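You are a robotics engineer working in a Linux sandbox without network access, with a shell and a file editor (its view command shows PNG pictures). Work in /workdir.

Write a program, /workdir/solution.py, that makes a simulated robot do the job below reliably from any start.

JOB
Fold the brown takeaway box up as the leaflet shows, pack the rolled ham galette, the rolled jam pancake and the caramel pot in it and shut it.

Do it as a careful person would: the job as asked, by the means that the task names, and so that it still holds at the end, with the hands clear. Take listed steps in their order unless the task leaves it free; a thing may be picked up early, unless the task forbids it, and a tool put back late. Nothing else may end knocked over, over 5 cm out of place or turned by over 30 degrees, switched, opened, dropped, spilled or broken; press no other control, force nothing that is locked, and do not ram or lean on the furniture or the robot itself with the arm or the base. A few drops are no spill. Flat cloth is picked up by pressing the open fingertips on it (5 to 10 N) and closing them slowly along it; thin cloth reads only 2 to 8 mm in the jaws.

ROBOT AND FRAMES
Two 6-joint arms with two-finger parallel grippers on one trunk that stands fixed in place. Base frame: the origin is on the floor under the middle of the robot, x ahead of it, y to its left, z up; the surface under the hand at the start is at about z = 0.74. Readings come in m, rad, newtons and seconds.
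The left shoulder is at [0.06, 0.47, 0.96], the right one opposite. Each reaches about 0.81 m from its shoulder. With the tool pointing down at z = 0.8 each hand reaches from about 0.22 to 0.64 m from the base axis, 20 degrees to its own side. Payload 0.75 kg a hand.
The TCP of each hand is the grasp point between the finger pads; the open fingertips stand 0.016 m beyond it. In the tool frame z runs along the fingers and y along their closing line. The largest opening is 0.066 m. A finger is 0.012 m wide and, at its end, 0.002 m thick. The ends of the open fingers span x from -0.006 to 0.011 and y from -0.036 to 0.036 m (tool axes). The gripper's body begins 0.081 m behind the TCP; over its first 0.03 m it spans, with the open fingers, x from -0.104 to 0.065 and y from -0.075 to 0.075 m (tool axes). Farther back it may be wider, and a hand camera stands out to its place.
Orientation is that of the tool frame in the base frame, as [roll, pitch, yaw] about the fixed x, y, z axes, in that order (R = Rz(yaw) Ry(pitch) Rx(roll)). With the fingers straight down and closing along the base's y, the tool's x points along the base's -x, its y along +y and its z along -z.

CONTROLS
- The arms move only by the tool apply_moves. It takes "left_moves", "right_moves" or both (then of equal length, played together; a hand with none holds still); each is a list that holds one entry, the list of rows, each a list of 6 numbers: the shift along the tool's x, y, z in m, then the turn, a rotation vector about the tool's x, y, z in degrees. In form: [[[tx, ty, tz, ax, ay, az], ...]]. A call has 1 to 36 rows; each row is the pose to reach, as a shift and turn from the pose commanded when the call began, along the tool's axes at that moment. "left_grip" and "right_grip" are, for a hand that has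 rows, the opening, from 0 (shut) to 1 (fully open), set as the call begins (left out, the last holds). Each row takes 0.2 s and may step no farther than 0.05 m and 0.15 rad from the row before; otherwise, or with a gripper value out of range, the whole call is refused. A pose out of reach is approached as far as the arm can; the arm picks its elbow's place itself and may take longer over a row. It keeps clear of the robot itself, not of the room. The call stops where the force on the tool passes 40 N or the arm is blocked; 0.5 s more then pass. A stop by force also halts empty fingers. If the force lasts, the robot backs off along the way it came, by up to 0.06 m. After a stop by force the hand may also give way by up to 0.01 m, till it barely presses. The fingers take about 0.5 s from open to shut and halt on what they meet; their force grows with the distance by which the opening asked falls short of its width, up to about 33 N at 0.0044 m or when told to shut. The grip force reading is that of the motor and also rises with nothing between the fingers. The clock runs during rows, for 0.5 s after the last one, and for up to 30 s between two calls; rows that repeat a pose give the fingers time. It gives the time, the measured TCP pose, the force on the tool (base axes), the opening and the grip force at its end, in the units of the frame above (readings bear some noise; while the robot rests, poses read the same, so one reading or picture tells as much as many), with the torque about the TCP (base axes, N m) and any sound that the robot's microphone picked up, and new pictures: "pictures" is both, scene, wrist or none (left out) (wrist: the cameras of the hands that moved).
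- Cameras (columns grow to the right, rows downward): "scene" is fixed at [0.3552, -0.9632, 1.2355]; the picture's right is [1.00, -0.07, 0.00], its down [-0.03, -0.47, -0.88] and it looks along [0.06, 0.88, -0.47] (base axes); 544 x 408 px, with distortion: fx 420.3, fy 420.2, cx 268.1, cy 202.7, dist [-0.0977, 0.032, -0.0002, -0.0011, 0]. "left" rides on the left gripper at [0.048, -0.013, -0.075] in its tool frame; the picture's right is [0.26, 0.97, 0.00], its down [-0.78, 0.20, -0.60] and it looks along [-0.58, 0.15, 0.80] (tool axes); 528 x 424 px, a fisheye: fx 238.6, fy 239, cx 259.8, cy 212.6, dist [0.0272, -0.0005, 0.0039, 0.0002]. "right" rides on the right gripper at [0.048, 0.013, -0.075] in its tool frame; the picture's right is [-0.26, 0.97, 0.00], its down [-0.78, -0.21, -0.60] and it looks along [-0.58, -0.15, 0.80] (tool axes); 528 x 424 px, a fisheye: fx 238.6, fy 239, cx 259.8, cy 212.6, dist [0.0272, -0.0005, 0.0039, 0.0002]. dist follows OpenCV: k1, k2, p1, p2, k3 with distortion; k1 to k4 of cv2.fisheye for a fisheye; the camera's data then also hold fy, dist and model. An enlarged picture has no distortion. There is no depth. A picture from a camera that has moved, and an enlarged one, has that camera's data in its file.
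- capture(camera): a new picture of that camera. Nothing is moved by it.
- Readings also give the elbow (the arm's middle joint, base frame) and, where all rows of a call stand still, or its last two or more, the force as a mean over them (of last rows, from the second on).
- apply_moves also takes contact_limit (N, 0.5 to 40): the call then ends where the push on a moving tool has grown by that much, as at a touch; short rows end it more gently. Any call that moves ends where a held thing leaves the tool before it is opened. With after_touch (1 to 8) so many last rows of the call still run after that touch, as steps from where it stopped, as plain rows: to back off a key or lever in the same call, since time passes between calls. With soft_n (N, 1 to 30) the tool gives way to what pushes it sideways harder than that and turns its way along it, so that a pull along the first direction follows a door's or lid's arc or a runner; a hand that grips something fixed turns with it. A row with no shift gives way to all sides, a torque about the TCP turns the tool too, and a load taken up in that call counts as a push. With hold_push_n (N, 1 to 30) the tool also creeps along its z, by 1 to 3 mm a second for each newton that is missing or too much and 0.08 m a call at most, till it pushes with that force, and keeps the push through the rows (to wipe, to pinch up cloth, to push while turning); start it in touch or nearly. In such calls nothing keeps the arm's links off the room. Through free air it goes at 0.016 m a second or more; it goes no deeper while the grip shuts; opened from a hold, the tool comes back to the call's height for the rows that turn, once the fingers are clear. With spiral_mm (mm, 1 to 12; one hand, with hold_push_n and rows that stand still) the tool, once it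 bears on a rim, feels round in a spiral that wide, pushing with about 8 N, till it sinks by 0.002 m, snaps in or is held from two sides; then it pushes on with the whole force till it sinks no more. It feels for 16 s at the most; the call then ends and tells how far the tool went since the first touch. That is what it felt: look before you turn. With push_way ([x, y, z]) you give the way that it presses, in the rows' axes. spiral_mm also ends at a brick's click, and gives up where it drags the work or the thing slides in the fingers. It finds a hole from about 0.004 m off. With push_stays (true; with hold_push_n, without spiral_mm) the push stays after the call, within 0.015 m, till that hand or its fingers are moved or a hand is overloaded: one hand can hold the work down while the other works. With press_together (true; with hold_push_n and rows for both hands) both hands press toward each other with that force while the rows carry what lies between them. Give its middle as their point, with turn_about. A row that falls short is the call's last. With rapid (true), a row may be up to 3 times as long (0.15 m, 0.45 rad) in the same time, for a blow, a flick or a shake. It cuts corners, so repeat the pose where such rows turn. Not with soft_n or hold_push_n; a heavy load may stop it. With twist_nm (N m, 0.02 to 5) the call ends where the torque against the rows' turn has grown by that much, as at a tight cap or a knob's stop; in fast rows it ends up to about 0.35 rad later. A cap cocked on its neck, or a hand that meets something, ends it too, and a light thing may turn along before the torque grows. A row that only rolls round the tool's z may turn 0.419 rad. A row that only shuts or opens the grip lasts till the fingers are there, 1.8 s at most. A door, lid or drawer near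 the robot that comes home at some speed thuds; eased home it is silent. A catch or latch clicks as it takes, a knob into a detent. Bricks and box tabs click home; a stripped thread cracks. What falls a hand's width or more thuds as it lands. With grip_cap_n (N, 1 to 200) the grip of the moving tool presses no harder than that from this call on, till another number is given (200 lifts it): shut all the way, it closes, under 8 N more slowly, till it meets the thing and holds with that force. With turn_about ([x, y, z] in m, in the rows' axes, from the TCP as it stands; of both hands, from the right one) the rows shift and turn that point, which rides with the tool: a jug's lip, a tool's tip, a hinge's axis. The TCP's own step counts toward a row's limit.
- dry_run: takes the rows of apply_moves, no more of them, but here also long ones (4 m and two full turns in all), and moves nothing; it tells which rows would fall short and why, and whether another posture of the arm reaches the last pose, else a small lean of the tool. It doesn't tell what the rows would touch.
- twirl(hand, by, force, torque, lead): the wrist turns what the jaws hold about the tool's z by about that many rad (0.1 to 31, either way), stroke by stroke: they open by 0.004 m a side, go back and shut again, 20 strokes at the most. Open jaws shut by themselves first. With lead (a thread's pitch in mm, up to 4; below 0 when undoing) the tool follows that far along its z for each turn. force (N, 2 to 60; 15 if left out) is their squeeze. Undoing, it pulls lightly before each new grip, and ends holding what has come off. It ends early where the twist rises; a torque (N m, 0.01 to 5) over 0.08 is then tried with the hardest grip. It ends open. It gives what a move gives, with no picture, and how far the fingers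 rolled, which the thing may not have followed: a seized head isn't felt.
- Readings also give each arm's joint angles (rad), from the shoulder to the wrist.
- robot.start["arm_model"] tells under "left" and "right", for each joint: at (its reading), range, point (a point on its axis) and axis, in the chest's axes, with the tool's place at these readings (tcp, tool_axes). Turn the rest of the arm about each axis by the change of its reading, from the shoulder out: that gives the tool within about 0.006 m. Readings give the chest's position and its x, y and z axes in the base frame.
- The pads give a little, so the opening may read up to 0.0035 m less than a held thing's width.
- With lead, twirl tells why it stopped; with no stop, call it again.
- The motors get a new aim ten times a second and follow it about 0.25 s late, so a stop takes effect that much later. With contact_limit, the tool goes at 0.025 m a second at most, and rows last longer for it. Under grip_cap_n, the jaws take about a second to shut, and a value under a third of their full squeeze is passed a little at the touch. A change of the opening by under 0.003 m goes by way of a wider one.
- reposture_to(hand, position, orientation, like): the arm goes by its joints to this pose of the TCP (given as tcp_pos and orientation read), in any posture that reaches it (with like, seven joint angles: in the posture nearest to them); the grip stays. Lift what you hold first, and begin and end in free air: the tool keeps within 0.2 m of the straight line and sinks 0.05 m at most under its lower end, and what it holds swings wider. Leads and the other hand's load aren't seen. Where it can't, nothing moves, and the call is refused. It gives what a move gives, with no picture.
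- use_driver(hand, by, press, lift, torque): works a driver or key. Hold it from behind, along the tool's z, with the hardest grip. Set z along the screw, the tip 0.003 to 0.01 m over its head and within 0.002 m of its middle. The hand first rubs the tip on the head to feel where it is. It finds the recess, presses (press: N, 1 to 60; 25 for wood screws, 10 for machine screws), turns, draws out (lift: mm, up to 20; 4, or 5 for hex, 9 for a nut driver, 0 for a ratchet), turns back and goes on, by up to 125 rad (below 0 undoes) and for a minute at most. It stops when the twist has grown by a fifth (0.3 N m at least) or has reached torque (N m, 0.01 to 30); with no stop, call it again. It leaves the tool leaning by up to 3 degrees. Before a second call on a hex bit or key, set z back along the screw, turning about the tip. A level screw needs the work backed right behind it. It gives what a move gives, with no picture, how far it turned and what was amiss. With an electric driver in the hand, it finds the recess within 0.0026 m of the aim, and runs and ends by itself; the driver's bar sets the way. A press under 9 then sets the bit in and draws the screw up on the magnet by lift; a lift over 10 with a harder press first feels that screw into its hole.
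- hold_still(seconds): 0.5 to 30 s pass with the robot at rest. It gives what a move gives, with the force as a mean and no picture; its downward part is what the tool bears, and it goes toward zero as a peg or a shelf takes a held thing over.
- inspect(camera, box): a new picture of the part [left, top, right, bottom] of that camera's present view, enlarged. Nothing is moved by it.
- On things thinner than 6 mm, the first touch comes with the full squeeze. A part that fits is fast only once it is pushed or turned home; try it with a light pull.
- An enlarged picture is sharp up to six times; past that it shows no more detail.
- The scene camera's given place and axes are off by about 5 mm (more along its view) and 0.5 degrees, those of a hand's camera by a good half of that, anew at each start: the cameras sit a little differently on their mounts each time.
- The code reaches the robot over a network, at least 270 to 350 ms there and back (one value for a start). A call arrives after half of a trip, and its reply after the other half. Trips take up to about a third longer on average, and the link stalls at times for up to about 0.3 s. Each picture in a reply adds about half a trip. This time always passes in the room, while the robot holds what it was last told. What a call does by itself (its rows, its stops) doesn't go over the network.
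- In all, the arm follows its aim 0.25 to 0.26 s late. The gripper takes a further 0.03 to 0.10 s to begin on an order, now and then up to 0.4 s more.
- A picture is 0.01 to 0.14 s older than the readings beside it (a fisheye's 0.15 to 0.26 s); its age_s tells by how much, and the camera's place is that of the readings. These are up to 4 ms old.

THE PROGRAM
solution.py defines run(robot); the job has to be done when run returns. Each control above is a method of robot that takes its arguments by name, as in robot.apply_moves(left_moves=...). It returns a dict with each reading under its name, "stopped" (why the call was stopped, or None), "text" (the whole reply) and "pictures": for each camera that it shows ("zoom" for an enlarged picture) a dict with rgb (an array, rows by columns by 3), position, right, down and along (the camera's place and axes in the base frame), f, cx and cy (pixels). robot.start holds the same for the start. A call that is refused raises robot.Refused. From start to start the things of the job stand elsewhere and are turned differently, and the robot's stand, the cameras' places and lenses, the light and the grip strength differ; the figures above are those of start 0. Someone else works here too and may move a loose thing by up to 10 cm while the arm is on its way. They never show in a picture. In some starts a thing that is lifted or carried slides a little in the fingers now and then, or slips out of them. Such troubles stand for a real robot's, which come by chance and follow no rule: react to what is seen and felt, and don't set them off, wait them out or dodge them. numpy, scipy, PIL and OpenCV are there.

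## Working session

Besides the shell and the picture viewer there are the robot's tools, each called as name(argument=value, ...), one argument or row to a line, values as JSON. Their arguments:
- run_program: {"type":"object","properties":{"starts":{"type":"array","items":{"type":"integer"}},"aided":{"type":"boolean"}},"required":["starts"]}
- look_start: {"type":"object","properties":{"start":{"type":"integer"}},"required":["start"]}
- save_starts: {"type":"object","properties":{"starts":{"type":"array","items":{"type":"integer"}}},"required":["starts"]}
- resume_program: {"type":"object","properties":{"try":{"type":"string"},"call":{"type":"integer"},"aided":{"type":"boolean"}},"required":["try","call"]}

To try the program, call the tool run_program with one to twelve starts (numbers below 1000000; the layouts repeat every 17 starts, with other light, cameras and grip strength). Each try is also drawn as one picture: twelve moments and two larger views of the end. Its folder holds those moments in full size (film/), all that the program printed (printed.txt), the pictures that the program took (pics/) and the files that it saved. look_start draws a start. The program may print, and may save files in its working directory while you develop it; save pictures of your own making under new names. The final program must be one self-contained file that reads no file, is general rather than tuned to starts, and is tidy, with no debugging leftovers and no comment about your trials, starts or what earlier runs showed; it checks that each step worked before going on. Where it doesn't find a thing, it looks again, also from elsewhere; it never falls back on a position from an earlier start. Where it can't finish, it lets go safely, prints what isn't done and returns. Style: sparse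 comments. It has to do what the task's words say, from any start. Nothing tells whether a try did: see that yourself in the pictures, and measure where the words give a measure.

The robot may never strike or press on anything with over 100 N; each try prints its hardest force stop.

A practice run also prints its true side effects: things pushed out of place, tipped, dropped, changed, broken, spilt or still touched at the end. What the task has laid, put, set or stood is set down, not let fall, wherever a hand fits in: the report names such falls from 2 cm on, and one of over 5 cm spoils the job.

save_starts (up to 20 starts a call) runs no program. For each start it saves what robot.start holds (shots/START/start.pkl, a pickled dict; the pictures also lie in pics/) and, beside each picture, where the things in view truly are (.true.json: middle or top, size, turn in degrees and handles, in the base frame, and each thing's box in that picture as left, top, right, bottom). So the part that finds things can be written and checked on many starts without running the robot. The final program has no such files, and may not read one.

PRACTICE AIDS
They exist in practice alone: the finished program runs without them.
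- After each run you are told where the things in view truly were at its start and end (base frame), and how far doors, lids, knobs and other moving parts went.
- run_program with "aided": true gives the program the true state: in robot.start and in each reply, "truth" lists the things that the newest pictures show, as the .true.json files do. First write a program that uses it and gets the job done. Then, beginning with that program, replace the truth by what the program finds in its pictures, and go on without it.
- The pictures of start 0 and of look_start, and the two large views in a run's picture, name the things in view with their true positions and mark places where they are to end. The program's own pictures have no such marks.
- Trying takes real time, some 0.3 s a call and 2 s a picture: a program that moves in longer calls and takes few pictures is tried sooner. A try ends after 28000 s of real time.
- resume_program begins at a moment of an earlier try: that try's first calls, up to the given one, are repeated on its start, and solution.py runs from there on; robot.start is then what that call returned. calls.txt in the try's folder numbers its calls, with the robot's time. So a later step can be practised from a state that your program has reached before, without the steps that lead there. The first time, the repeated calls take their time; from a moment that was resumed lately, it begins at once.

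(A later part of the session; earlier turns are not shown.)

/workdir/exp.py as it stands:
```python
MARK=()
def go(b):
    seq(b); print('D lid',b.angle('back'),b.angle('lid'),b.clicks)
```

```bash
cd /workdir; ls; wc -l core.py sight.py watch.py steps.py food.py job.py dev.py exp.py; cat fin.sh mk.sh s.sh o.sh
```

```text
bak
bench.py
bshow.py
cal.pkl
calib.pkl
core.py
dev.py
exp.py
fb.py
fin.sh
flat.py
food.py
hold.py
job.py
kin.py
l2.sh
last.sh
lg.py
lib0.py
lv.py
mk.sh
mo.py
mont.py
o.sh
off.py
pics
rect0.py
runs
s.sh
shots
sight.py
solution.py
start0
steps.py
stiff.py
sub.py
t.py
t2.py
t3.py
t4.py
t5.py
t6.py
t7.py
vis.py
watch.py
z.sh
  303 core.py
  310 sight.py
  197 watch.py
  381 steps.py
  224 food.py
  213 job.py
  172 dev.py
    3 exp.py
 1803 total
cd /workdir; cat core.py sight.py watch.py steps.py food.py job.py | grep -v '^ *self\.mark(\|^ *print("D' | python3 -c "
import sys,re
s=sys.stdin.read(); s=re.sub(r'except Stopped as why:(\n +self.withdraw)',r'except Stopped:\1',s); open('solution.py','w').write(s)"
python3 -c "import solution"; python3 -m pyflakes solution.py 2>/dev/null; wc -l solution.py
cd /workdir; cat core.py sight.py watch.py steps.py food.py job.py dev.py exp.py > solution.py; DRY="${1:-[12]}" python3 -c "import solution; solution.dry()" 2>&1 | grep -E '!!|   q |Error|Failed|solution.py", line |^D ' | cut -c1-200
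# one-paragraph summary per start of a run
cd /workdir; for d in runs/$1*; do echo "== $d"; grep -h 'stop\|EXC\|heard\|False\|rake\|sweep\|D lid\|REFUS\|LOST' $d/out.txt | grep -v '!!\|seat_front heard: click, click' | sed 's/  */ /g' | cut -c1-120 | tr '\n' '|'; echo; grep -h '^L' $d/out.txt | sed 's/@.*//; s/^L[0-9]* //' | tr -d '\n' | sed 's/  */ /g'; echo; done
for d in /workdir/runs/$1*; do echo $d; grep -v '!!\|^D \[\|held$' $d/out.txt | sed "s/'//g; s/  */ /g; s/\. / /g; s/-0 /0 /g; s/\[[^]]*\]$//" | cut -c1-200 | tail -${2:-500} | sed -z 's/\n=/ =/g'; done
```

```bash
cd /workdir; cat core.py sight.py
```

```text
import re
from contextlib import suppress
from itertools import count, islice, product

import cv2
import numpy as np
from scipy.optimize import least_squares
from scipy.spatial import KDTree
from scipy.spatial.transform import Rotation

HANDS = ("left", "right")
UP = np.array([0.0, 0.0, 1.0])
OPENING = 0.066
TIP = np.array([0.0025, 0.0, 0.016])
STIFFNESS = np.array([350.0, 250.0, 250.0, 80.0, 110.0, 30.0])


class Failed(Exception):
    pass


class Stopped(Failed):
    pass


def unit(v):
    v = np.asarray(v, float)
    return v / np.linalg.norm(v)


def rot(v):
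    return cv2.Rodrigues(np.asarray(v, float))[0]


def log(R):
    return Rotation.from_matrix(R).as_rotvec()


def rx(a):
    c, s = np.cos(a), np.sin(a)
    return np.array([[1, 0, 0], [0, c, -s], [0, s, c]])


def ry(a):
    c, s = np.cos(a), np.sin(a)
    return np.array([[c, 0, s], [0, 1, 0], [-s, 0, c]])


def rz(a):
    c, s = np.cos(a), np.sin(a)
    return np.array([[c, -s, 0], [s, c, 0], [0, 0, 1]])


def frame(z, y):
    z = unit(z)
    y = unit(y - z * (z @ y))
    return np.column_stack([np.cross(y, z), y, z])


def read_pose(reply, hand):
    R = Rotation.from_euler("xyz", reply[hand + "_orientation"]).as_matrix()
    return np.array(reply[hand + "_tcp_pos"], float), R


def hand_balls():
    """Spheres (tool frame) that cover the gripper's body, its cameras and the wrist."""
    balls = [(x, y, -93, 14) for x in (-8, 8) for y in range(-63, 64, 18)]
    balls += [(0, 0, z, 36) for z in range(-125, -215, -25)]
    balls += [(50, y, -82, 18) for y in (-12, 12)]
    balls += [(x, y, -115, 22) for x in (-45, -68, -90) for y in (-6, 6)]
    return np.array(balls) / 1000


def finger_balls():
    """Spheres that cover the finger on the tool's +y, from its pad outward."""
    balls = []
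    for back in (6, 14, 24, 36, 50, 66, 82):
        r = min(1.5 + 0.47 * back, 26) / 2
        half = min(5.5 + 0.34 * back, 27)
        balls += [(x + 2.5 * (back < 40), r, 16 - back, r) for x in (r - half, 0, half - r)]
    return np.array(balls) / 1000


BODY, FINGER = hand_balls(), finger_balls()


class Arm:
    """Kinematics, calibration and servo state of one arm."""

    def __init__(self, start, hand):
        model = start["arm_model"][hand]
        P = np.array(model["point"])
        self.hand = hand
        self.shoulder = P[1] + np.round(start["chest position"], 3)
        self.upper = np.linalg.norm(P[3] - P[1])
        self.fore = np.linalg.norm(P[5] - P[3])
        self.tool = np.linalg.norm(model["tcp"] - P[5])
        out = unit((P[5] - P[1]) * [1, 1, 0])
        self.limits = np.delete(model["range"], 2, 0)
        self.bend = np.arctan2((P[3] - P[1]) @ out, (P[3] - P[1])[2]) - model["at"][1]
        # joint zeros (6), camera mount (6), arm base (6)
        self.cal = np.zeros(18)
        self.bias = np.zeros(6)
        self.grey = None
        self.width = start[hand + "_gripper_width"]
        self.q = self.ik(*read_pose(start, hand))
        self.stay()

    def stay(self):
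        self.aim, self.way = self.q, np.zeros(6)
        self.order(self.q, np.zeros(3))

    def chain(self, q):
        A = rz(q[0])
        elbow = self.shoulder + A @ ry(q[1] + self.bend)[:, 2] * self.upper
        F = A @ ry(q[1] + q[2])
        wrist = elbow + F[:, 2] * self.fore
        R = F @ rz(q[3]) @ ry(q[4]) @ rz(q[5])
        return wrist + R[:, 2] * self.tool, R, elbow, wrist

    def ik(self, p, R):
        a, b = self.upper, self.fore
        d = p - R[:, 2] * self.tool - self.shoulder
        drop = np.arccos(d[2] / np.linalg.norm(d))
        L = min(np.linalg.norm(d), a + b - 1e-5)
        upper = drop - np.arccos((a * a + L * L - b * b) / (2 * a * L))
        fore = drop + np.arccos((b * b + L * L - a * a) / (2 * b * L))
        waist = np.arctan2(d[1], d[0])
        M = (rz(waist) @ ry(fore)).T @ R
        return np.array([waist, upper - self.bend, fore - upper + self.bend, np.arctan2(M[1, 2], M[0, 2]),
                         np.arccos(np.clip(M[2, 2], -1, 1)), np.arctan2(M[2, 1], -M[2, 0])])

    def pose(self, q=None, cal=None):
        """Where the TCP truly is at these joint readings."""
        cal = self.cal if cal is None else cal
        p, R = self.chain((self.q if q is None else q) + cal[:6])[:2]
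        B = rot(cal[12:15])
        return B @ (p - self.shoulder) + self.shoulder + cal[15:], B @ R

    def tip(self, q=None):
        p, R = self.pose(q)
        return p + R @ TIP

    def solve(self, p, R):
        B = rot(self.cal[12:15]).T
        return self.ik(B @ (p - self.shoulder - self.cal[15:]) + self.shoulder, B @ R) - self.cal[:6]

    def balls(self, q, width):
        p, R = self.pose(q)
        finger = FINGER + [0, width / 2, 0, 0]
        hand = np.vstack([finger, finger * [1, -1, 1, 1], BODY])
        hand[:, :3] = hand[:, :3] @ R.T + p
        elbow, wrist = self.chain(q + self.cal[:6])[2:]
        return np.vstack([hand, np.column_stack([np.linspace(elbow, wrist, 9), np.full(9, 0.036)])])

    def room(self, q):
        """Least distance of the joints from their limits and from the stretched elbow."""
        return min((q - self.limits[:, 0]).min(), (self.limits[:, 1] - q).min(), q[2] - self.bend - 0.2)

    def lead(self, q, way):
        """How far the command has to run ahead of the joints against friction, sag and the push."""
        p, R, elbow, wrist = self.chain(q)
        out = rz(q[0])[:, 0]
        e, w, t = ((x - self.shoulder) @ out for x in (elbow, wrist, wrist + 0.07 * R[:, 2]))
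        load = 9.8 * np.array([0, 0.91 * e + 0.375 * w + 0.75 * t, 0.375 * (w - e) + 0.75 * (t - e), 0, 0, 0])
        friction = np.array([2, 4.2 + 1.45 * load[1], 7.3, 3.5, 3.5, 3.5])
        side = rz(q[0])[:, 1]
        F = rz(q[0]) @ ry(q[1] + q[2])
        axes = np.array([UP, side, side, F[:, 2], F @ rz(q[3])[:, 1], R[:, 2]])
        levers = p + R @ TIP - np.array([self.shoulder, self.shoulder, elbow, wrist, wrist, wrist])
        give = np.cross(axes, levers) @ self.push / STIFFNESS
        return 1e-3 * (friction * way - 2.8 * load) + self.bias + give

    def order(self, q, push):
        self.way = np.clip(self.way + (q - self.aim) / 0.0015, -1, 1)
        self.aim, self.push = q, push
        self.cmd = self.chain(q + self.lead(q, self.way))[:2]
        return self.cmd


class Hands:
    """Moves both arms along paths of true poses."""

    def __init__(self, robot):
        self.robot = robot
        self.arms = {h: Arm(robot.start, h) for h in HANDS}
        self.reply = robot.start
        self.clicks = 0

    def call(self, name, **args):
        reply = getattr(self.robot, name)(**args)
        self.clicks += str(reply.get("heard")).count("click")
        if "left_tcp_pos" in reply:
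            self.reply = reply
            for hand, arm in self.arms.items():
                arm.q = arm.ik(*read_pose(reply, hand))
        return reply

    def anchor(self):
        """Rows are relative to the robot's last command; at the start and after a stop this makes that command known."""
        for hand, arm in self.arms.items():
            angles = Rotation.from_matrix(arm.cmd[1]).as_euler("xyz")
            try:
                for _ in range(3):
                    if not self.call("reposture_to", hand=hand, position=arm.cmd[0].tolist(), orientation=angles.tolist(),
                                     like=self.reply[hand + "_joint angles"])["stopped"]:
                        break
            except self.robot.Refused:
                arm.cmd = read_pose(self.reply, hand)

    def halt(self, hands, why):
        for h in hands:
            self.arms[h].stay()
        self.anchor()
        raise Stopped(why)

    def move(self, paths, step=0.02, turn=0.1, **args):
        """Straight lines through (position, axes[, push]); the hands pass their n-th poses together."""
        paths = {h: p if isinstance(p, list) else [p] for h, p in paths.items()}
        at = {h: (*a.pose(a.aim), a.push) for h, a in self.arms.items()}
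        rows = {h: [] for h in paths}
        for i in range(max(map(len, paths.values()))):
            to = {h: (*p[min(i, len(p) - 1)], np.zeros(3))[:3] for h, p in paths.items()}
            legs = {h: (to[h][0] - at[h][0], log(at[h][1].T @ to[h][1]), to[h][2] - at[h][2]) for h in paths}
            n = max((np.linalg.norm(leg, axis=1) / [step, turn, 6.0]).max() for leg in legs.values())
            n = max(1, int(np.ceil(n - 1e-6)))
            for h, (d, w, df) in legs.items():
                p, R, f = at[h]
                rows[h] += [(self.arms[h].solve(p + d * t, R @ rot(w * t)), f + df * t) for t in np.arange(1, n + 1) / n]
            at = to
        return self.play(rows, **args)

    def swing(self, goals, **args):
        """Straight lines of the fingertips through free air; the wrist turns by its joints."""
        ends = {h: self.arms[h].solve(*g[:2]) for h, g in goals.items()}
        tips = {h: (self.arms[h].tip(self.arms[h].aim), g[0] + g[1] @ TIP) for h, g in goals.items()}
        n = 2 + int(max(max(np.abs(ends[h] - self.arms[h].aim)[[0, 3, 4, 5]].sum() / 0.12,
                            np.linalg.norm(tips[h][1] - tips[h][0]) / 0.03) for h in goals))
        rows = {h: [] for h in goals}
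        for h, (a, b) in tips.items():
            arm = self.arms[h]
            for t in np.append(np.arange(1, n) / n, [1 - 0.3 / n, 1]):
                R = arm.pose(arm.aim + (ends[h] - arm.aim) * t)[1]
                rows[h].append((arm.solve(a + (b - a) * t - R @ TIP, R), np.zeros(3)))
        return self.play(rows, free=True, **args)

    def play(self, rows, wait=0, free=False, grip=None, **args):
        length = max(map(len, rows.values())) + wait
        rows = {h: r + [r[-1]] * (length - len(r)) for h, r in rows.items()}
        for h, r in rows.items():
            if min(self.arms[h].room(q) for q, _ in r) < 0:
                raise Stopped(f"the {h} arm does not reach that far")
        begin = {h: self.arms[h].cmd for h in rows}
        orders = {h: [] for h in rows}
        for i in range(length):
            legs = {}
            for h in rows:
                p0, R0 = self.arms[h].cmd
                p, R = self.arms[h].order(*rows[h][i])
                legs[h] = p0, R0, p - p0, log(R0.T @ R)
            n = 1 + int(max((np.linalg.norm(leg[2:], axis=1) / [0.048, 0.145]).max() for leg in legs.values()))
            for h, (p0, R0, d, w) in legs.items():
                orders[h] += [(p0 + d * t, R0 @ rot(w * t)) for t in np.arange(1, n + 1) / n]
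        for h, width in (grip or {}).items():
            self.arms[h].width = width
            args[h + "_grip"] = float(np.clip(width / OPENING, 0, 1))
        reply = self.send(begin, orders, **args)
        if free:
            for h in rows:
                arm = self.arms[h]
                if np.linalg.norm(arm.tip() - arm.tip(arm.aim)) > 0.018:
                    self.halt(rows, f"something is in the {h} hand's way")
                arm.bias += 0.6 * np.clip(arm.aim - arm.q, -0.012, 0.012)
        return reply

    def send(self, begin, orders, carrying=False, pictures=None, **args):
        """Card that leaves the fingers while it is folded is no reason to stop, unless it was being carried."""
        for calls in count():
            request = dict(args)
            left = max(map(len, orders.values()))
            if pictures and left <= 36:
                request["pictures"] = pictures
            for h, (p0, R0) in begin.items():
                request[h + "_moves"] = [[np.append(R0.T @ (p - p0), np.degrees(log(R0.T @ R))).tolist()
                                          for p, R in orders[h][:36]]]
            reply = self.call("apply_moves", **request)
            stop, done = reply["stopped"], min(left, 36)
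            if "out of reach" in reply["text"] or stop and ("held thing" not in stop or carrying or calls > 12):
                self.halt(orders, stop or "a pose was out of reach")
            if stop and (row := re.search(r"row (\d+)", stop)):
                done = max(int(row[1]) - 1, 1)
            for h in orders:
                self.arms[h].cmd = orders[h][done - 1]
            if stop:
                self.anchor()
                done -= 1
            if done == left:
                return reply
            begin = {h: self.arms[h].cmd for h in orders}
            orders = {h: rows[done:] for h, rows in orders.items()}

    def width(self, hand):
        return self.reply[hand + "_gripper_width"]


U, V = np.eye(3)[:2]
TABLE = 0.74
rad = np.radians


def blank():
    """Parent, hinge distance, direction and outline of each panel of the flat box (mm; v points to its front)."""
    def whole(*half):
        return list(half) + [(-u, v) for u, v in half[::-1]]

    panels = {
        "floor": (None, 0, V, whole((94, -84), (94, 84))),
        "front": ("floor", 84, V, whole((95.5, 84), (95.5, 137.3))),
        "rim": ("front", 137.3, V, whole((91, 137.3), (91, 144))),
        "inner": ("rim", 144, V, whole((91, 144), (88, 195), (70, 195), (68.5, 198), (35.5, 198), (34, 195))),
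        "back": ("floor", 84, -V, whole((94, -84), (94, -136.9))),
        "lid": ("back", 136.9, -V, whole((90, -136.9), (90, -294))),
        "tuck": ("lid", 294, -V, whole((84, -294), (73, -338))),
    }
    ear = [(97, 80.7), (144.5, 80.7), (144.5, 121), (135, 140), (97, 140)]
    wing = [(89.4, -140), (97, -143), (108, -150), (118, -161), (127, -175), (134, -190), (134, -269), (89.4, -287)]
    for s in (1, -1):
        panels["side", s] = "floor", 94, s * U, np.multiply([(94, -80.7), (147, -80.7), (147, 80.7), (94, 80.7)], (s, 1))
        panels["wing", s] = "lid", 89.4, s * U, np.multiply(wing, (s, 1))
        for e in (1, -1):
            panels["ear", s, e] = ("side", s), 80.7, e * V, np.multiply(ear, (s, e))
    return panels


def border(corners, step=5.0):
    """Points along an outline, on the card's lower and upper face, and which of them lie clear of its corners."""
    corners = np.array(corners, float)
    points, clear = [], []
    for a, b in zip(corners, np.roll(corners, -1, 0)):
        n = max(round(np.linalg.norm(b - a) / step), 1)
        points += list(np.linspace(a, b, n, endpoint=False))
        clear += [i > 0 for i in range(n)]
    return np.array([[(u, v, 0), (u, v, 3)] for u, v in points]) / 1000, np.array(clear)


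PANELS = blank()
BORDERS = {name: border(panel[3]) for name, panel in PANELS.items()}
# The shape of the box is a vector: position (3), rotation vector (3), then the angle of each hinge in degrees.
SLOT = {name: 5 + i for i, name in enumerate(PANELS)}
OWNER = np.concatenate([[SLOT[name]] * len(b[0]) for name, b in BORDERS.items()])
STRAIGHT = np.concatenate([b[1] for b in BORDERS.values()])
FLAT = [0, 1, 5]
PLATFORM = border([(178, -620), (178, 620), (-100, 620), (-100, -620)], 25)[0][:, 0]


def panel_frames(shape):
    frames = {"floor": (rot(shape[3:6]), shape[:3])}
    for name, (parent, hinge, way, _) in list(PANELS.items())[1:]:
        R, p = frames[parent]
        turn = rot(np.array([way[1], -way[0], 0]) * rad(shape[SLOT[name]]))
        pivot = (hinge * way + 1.5 * UP) / 1000
        frames[name] = R @ turn, p + R @ (pivot - turn @ pivot)
    return frames


def box_points(shape):
    return np.concatenate([BORDERS[name][0] @ R.T + p for name, (R, p) in panel_frames(shape).items()])


def sample(image, uv):
    flat = np.resize(uv.astype(np.float32), (uv.size // 2048 + 1, 1024, 2))
    values = cv2.remap(image, flat, None, cv2.INTER_LINEAR)
    return values.reshape(-1, *image.shape[2:])[:uv.size // 2].reshape(uv.shape[:-1] + image.shape[2:])


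class View:
    """A picture of a hand camera, with the part of it that the robot itself leaves free."""

    def __init__(self, reply, hand, arms):
        self.lens = picture = reply["pictures"][hand]
        self.arm, self.q = arms[hand], arms[hand].q
        p, R = read_pose(reply, hand)
        self.mount = R.T @ (picture["position"] - p), R.T @ frame(picture["along"], np.array(picture["down"]))
        self.p, self.R = self.place()
        self.rgb = cv2.GaussianBlur(picture["rgb"].astype(np.float32), (0, 0), 0.8)
        rows, columns = np.indices(self.rgb.shape[:2])
        free = (np.hypot(columns - picture["cx"], rows - picture["cy"]) < 1.05 * picture["f"]).astype(np.uint8)
        for h, arm in arms.items():
            for ball in arm.balls(arm.q, reply[h + "_gripper_width"])[:2 * len(FINGER) if h == hand else None]:
                self.cover(free, ball[:3], ball[3] + (0.004 if h == hand else 0.008))
        for height in np.linspace(0.768, 0.832, 9):
            cv2.fillPoly(free, [self.pixels(PLATFORM + height * UP).astype(np.int32)], 0)
        self.free = free.astype(np.float32)
        if self.arm.grey is None:
            self.arm.grey = self.table_colour()
        self.rgb *= self.arm.grey.mean() / self.arm.grey
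        red, green, blue = np.moveaxis(self.rgb, -1, 0)
        burnt = picture["rgb"] > 248
        red[:] = np.maximum(red, burnt[..., 0] * (2 * green - blue))
        self.warmth = red - blue
        self.card = np.clip((self.warmth - 20 - 0.12 * blue) / 12, burnt[..., 1] - 1.0, 1).astype(np.float32) * self.free

    def place(self, cal=None):
        cal = self.arm.cal if cal is None else cal
        p, R = self.arm.pose(self.q, cal)
        return p + R @ (self.mount[0] + cal[9:12]), R @ self.mount[1] @ rot(cal[6:9])

    def pixels(self, points):
        P, lens = (points - self.p) @ self.R, self.lens
        r = np.hypot(P[..., 0], P[..., 1]) + 1e-12
        angle = np.arctan2(r, P[..., 2])
        gain = angle * np.polyval([*lens["dist"][::-1], 1], np.minimum(angle, 1.2) ** 2) / r
        return P[..., :2] * gain[..., None] * [lens["f"], lens["fy"]] + [lens["cx"], lens["cy"]]

    def table_colour(self):
        uv = self.pixels(np.mgrid[0.26:0.54:0.01, -0.4:0.3:0.01, 0:1].reshape(3, -1).T + TABLE * UP)
        seen = sample(self.rgb, uv)[sample(self.free, uv) > 0.9]
        brown = (seen[:, 0] - seen[:, 2]) / (seen.sum(1) + 1)
        return np.median(seen[np.abs(brown - np.percentile(brown, 12)) < 0.015], 0)

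    def cover(self, mask, centre, radius):
        ring = np.exp(1j * np.linspace(0, 2 * np.pi, 12, endpoint=False))
        across = frame(centre - self.p, self.R[:, 1] + 0.1)[:, :2]
        rim = self.pixels(centre + radius * np.column_stack([ring.real, ring.imag]) @ across.T)
        if (centre - self.p) @ self.R[:, 2] > -radius:
            cv2.fillPoly(mask, [rim.astype(np.int32)], 0)

    def silhouette(self, uv):
        mask = np.zeros(self.free.shape, np.uint8)
        for panel in np.split((uv * 16).astype(np.int32), np.flatnonzero(np.diff(OWNER)) + 1):
            for face in (0, 1):
                cv2.fillPoly(mask, [np.ascontiguousarray(panel[:, face])], 1, shift=4)
        return mask

    def overlap(self, points):
        mask = self.silhouette(self.pixels(points))
        return cv2.mean(self.card, mask)[0] * cv2.countNonZero(mask)

    def edges(self, points, reach):
        """For the points on the box's silhouette: their index, outward normal, and the card's edge found along it."""
        uv = self.pixels(points)
        mask = cv2.morphologyEx(self.silhouette(uv), cv2.MORPH_CLOSE, np.ones((7, 7), np.uint8)).astype(np.float32)
        i = np.tile(np.flatnonzero(STRAIGHT), 2)
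        normal = (uv[i] - uv[i - 1]).mean(1)[:, ::-1] * np.repeat([[1, -1], [-1, 1]], len(i) // 2, 0)
        length = np.linalg.norm(normal, axis=1)
        normal /= length[:, None] + 1e-9
        face = (((uv[i, 1] - uv[i, 0]) * normal).sum(1) > 0).astype(int)
        line = lambda steps: uv[i, face][:, None] + np.reshape(steps, (-1, np.shape(steps)[-1], 1)) * normal[:, None]
        keep = (sample(mask, line([2, 4, 6])).max(1) < 0.3) & (sample(self.free, line([-3, 3])).min(1) > 0.9)
        keep &= length > 1
        i, face, normal = i[keep], face[keep], normal[keep]
        steps = np.arange(-reach - 1.5, reach + 1.6, 0.5)
        drop = sample(self.warmth, line(steps - 1)) - sample(self.warmth, line(steps + 1))
        likely = sample(self.warmth, line(steps - 3)) > np.maximum(2 * sample(self.warmth, line(steps + 3.5)), 18)
        likely &= (drop > 4) & (drop >= np.roll(drop, 1, 1)) & (drop >= np.roll(drop, -1, 1))
        k = (drop * likely / (1 + (steps / reach) ** 2))[:, 1:-1].argmax(1) + 1
        a, b, c = (drop[np.arange(len(k)), k + j] for j in (-1, 0, 1))
        found = likely[np.arange(len(k)), k]
        offset = steps[k] + 0.25 * np.clip((a - c) / (a - 2 * b + c - 1e-6), -1, 1)
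        return (i, face), normal, line(offset[:, None])[:, 0], found


class Fit:
    """Bends a guess of the box's shape, known to within `sigma`, to the edges in the views."""

    def __init__(self, views, guess, sigma, reaches=(20, 14, 9, 6, 4, 3)):
        self.shape = guess.copy()
        loose = np.flatnonzero(sigma)
        nudges = np.diag(sigma)[loose]
        for reach in reaches:
            matches = [view.edges(box_points(self.shape), reach) for view in views]
            found = np.concatenate([m[3] for m in matches])

            def misses(shape):
                points = box_points(shape)
                return np.concatenate([((view.pixels(points[index]) - edge) * normal).sum(1)
                                       for view, (index, normal, edge, _) in zip(views, matches)])

            miss = misses(self.shape)
            J = np.column_stack([(misses(self.shape + 1e-3 * n) - miss) * 1e3 for n in nudges])
            for _ in range(4):
                weight = found / (1 + (3 * miss / reach) ** 2) ** 2 / reach
                H = J.T @ (J * weight[:, None]) + np.eye(len(loose))
                pull = J.T @ (weight * miss) + (self.shape - guess)[loose] / sigma[loose]
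                self.shape = self.shape - np.linalg.solve(H, pull) @ nudges
                miss = misses(self.shape)
        self.covariance = nudges.T @ np.linalg.inv(H) @ nudges
        self.doubt = np.sqrt(np.diag(self.covariance))
        self.owner = np.concatenate([OWNER[m[0][0]] for m in matches])
        self.hit = found & (np.abs(miss) < 1.5)
        self.share = self.hit.sum() / max(len(self.hit), 40)
        self.merit = coverage(views, self.shape) * (1 + self.share)


def coverage(views, shape):
    points = box_points(shape)
    return sum(view.overlap(points) for view in views)


def card_points(shape):
    """Points spread over the panels."""
    grid = np.mgrid[-140:141:14.0, -332:200:14].reshape(2, -1).T
    return np.array([R[:, :2] @ g / 1000 + p for name, (R, p) in panel_frames(shape).items() for g in grid
                     if cv2.pointPolygonTest(np.float32(PANELS[name][3]), g, False) > 0])


def search(views, guess, dx, dy, turn):
    """The place within these bounds of the guess where the box covers most card and least lies round it."""
    inside = card_points(np.append(np.zeros(6), guess[6:]))
    grid = np.mgrid[-0.2:0.2:0.016, -0.4:0.26:0.016, 0:1].reshape(3, -1).T
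    gap = np.linalg.norm(grid[:, None, :2] - inside[:, :2], axis=2).min(1)
    points = np.vstack([inside, grid[(gap > 0.018) & (gap < 0.042)]])
    signs = np.where(np.arange(len(points)) < len(inside), 1, -1)
    shifts = np.mgrid[-dx:dx + 1e-6:0.015, -dy:dy + 1e-6:0.015, 0:1].reshape(3, -1).T + guess[:3]
    best = []
    for yaw in guess[5] + rad(np.arange(-turn, turn + 1, 6)):
        placed = shifts[:, None] + points @ rz(yaw).T
        score = sum(sample(view.card, view.pixels(placed)) @ signs for view in views)
        best.append((score.max(), *shifts[score.argmax()], 0, 0, yaw))
    return np.append(max(best)[1:], guess[6:])


def calibrate(arms, views, fits):
    """Solves both arms' calibration from the poses of the flat blank; gives its shape and each view's misfit."""
    spread = np.tile(np.repeat([0.1, 0.1, 0.006, 0.003, 0.03, 0.02], 3), 2)
    weights = []
    for view, fit in zip(views, fits):
        wobble = np.diag(np.repeat([0.0005, 0.003], 3))
        wobble[:3, 3:] = 0.003 * np.cross(np.eye(3), fit.shape[:3] - view.p).T
        weights.append(np.linalg.cholesky(np.linalg.inv(0.4 * fit.covariance[:6, :6] + wobble @ wobble.T)).T)

    def misfits(x):
        rows = []
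        for view, fit, W in zip(views, fits, weights):
            p, R = view.place(x[3:].reshape(2, -1)[HANDS.index(view.arm.hand)])
            M = view.R @ R.T
            rows.append(W @ (np.append(view.p + M @ ([*x[:2], TABLE] - p), log(M @ rz(x[2]))) - fit.shape[:6]))
        return np.array(rows)

    x = np.concatenate([np.median([fit.shape[FLAT] for fit in fits], 0), *(arms[h].cal for h in HANDS)])
    x = least_squares(lambda x: np.append(misfits(x), x[3:] / spread), x, loss="soft_l1", ftol=1e-4, x_scale="jac").x
    for h, cal in zip(HANDS, x[3:].reshape(2, -1)):
        arms[h].cal = cal
    return np.append([*x[:2], TABLE, 0, 0, x[2]], np.zeros(len(PANELS) - 1)), np.linalg.norm(misfits(x), axis=1)


# half length, half width and height (m)
FOODS = {"galette": (0.064, 0.0215, 0.024), "pancake": (0.064, 0.0215, 0.024), "pot": (0.025, 0.025, 0.018)}
CELL = 0.002


class Mosaic:
    """The table as seen from above, blended from several views."""

    def __init__(self, views, shape, low, high, lift=0.0):
        self.ground = TABLE + lift
        self.xy = np.moveaxis(np.mgrid[low[0]:high[0]:CELL, low[1]:high[1]:CELL], 0, -1)
        self.views = [(view, view.silhouette(view.pixels(box_points(shape)))) for view in views]

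    def blend(self, height):
        """Red, green and blue at this height, how much of it is the box, and whether it was seen."""
        points = np.dstack([self.xy, np.full(self.xy.shape[:2], self.ground + height)])
        total = 0
        for view, box in self.views:
            layers = sample(np.dstack([view.rgb, box]), view.pixels(points))
            steep = (view.p[2] - self.ground) / np.linalg.norm(points - view.p, axis=2)
            weight = sample(view.free, view.pixels(points)) ** 4 * steep ** 6 * (steep > 0.4) * (1.01 - layers[..., 3])
            total = total + np.dstack([layers, np.ones_like(weight)]) * weight[..., None]
        return *np.moveaxis(total[..., :4] / (total[..., 4:] + 1e-12), -1, 0), total[..., 4] > 1e-6

    def bare(self, food):
        """Where there is nothing on the table but the box and the food."""
        red, green, blue, box, seen = self.blend(0)
        grey = np.abs(red - blue) + np.abs(red + blue - 2 * green) < 25
        return seen & (grey | (box > 0.1) | (KDTree(food).query(self.xy)[0] < 0.025))

    def best(self, score):
        return self.xy[score >= score.max() - 0.01].mean(0), score.max()

    def roll(self, name):
        """A roll is told by its paper band, red for the galette and purple for the pancake."""
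        red, green, blue, box, seen = self.blend(0.013)
        warmth = (red - blue) * (1 if name == "galette" else -1)
        band = np.clip(np.minimum((red + blue - 2 * green - 40) / 20, warmth / 10), -1, 1) * seen
        band = cv2.morphologyEx(band, cv2.MORPH_CLOSE, np.ones((7, 7)))
        ground = cv2.medianBlur(np.where(seen, green, green.sum() / (seen.sum() + 1)).clip(0, 255).astype(np.uint8), 61)
        dough = np.clip((np.maximum(red - blue, green - ground) - 25) / 15, -1, 1) * seen * (1 - box) + 0.6 * box
        offsets = np.moveaxis(np.mgrid[-35:36, -35:36], 0, -1) * CELL
        found = []
        for yaw in rad(np.arange(0, 180, 3)):
            along, across = np.moveaxis(np.abs(offsets @ rz(yaw)[:2, :2]), -1, 0)
            middle, whole = (np.clip(np.minimum(half - along, 0.021 - across) / 0.006 + 0.5, 0, 1) for half in (0.028, 0.064))
            paper = cv2.filter2D(band, -1, middle)
            score = (paper + cv2.filter2D(dough, -1, whole - middle)) / whole.sum()
            xy, top = self.best(np.where(paper > 0.5 * middle.sum(), score, -1))
            found.append((top, *xy, yaw))
        return np.array(max(found)[1:]) if max(found)[0] > 0.4 else None

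    def pot(self):
        """The pot is a white ring round an orange lid."""
        red, _, blue, _, seen = self.blend(0.019)

        def ring(image, radius):
            shifts = radius / CELL * np.exp(1j * rad(np.arange(0, 360, 20)))
            return np.array([cv2.warpAffine(image, np.array([[1, 0, s.real], [0, 1, s.imag]]), image.shape[::-1]) for s in shifts])

        white = np.clip((ring(blue, 0.0235) - ring(blue, 0.032)) / 60, -1, 1) * ring(seen * 1.0, 0.033)
        orange = np.clip((ring(red - blue, 0.016) - ring(red - blue, 0.025)) / 60, -1, 1) * ring(seen * 1.0, 0.026)
        xy, top = self.best((np.percentile(white, 30, 0) + np.percentile(orange, 30, 0) + white.mean(0) + orange.mean(0)) / 4)
        return np.append(xy, 0.0) if top > 0.55 else None

    def find(self, name):
        return self.pot() if name == "pot" else self.roll(name)
```

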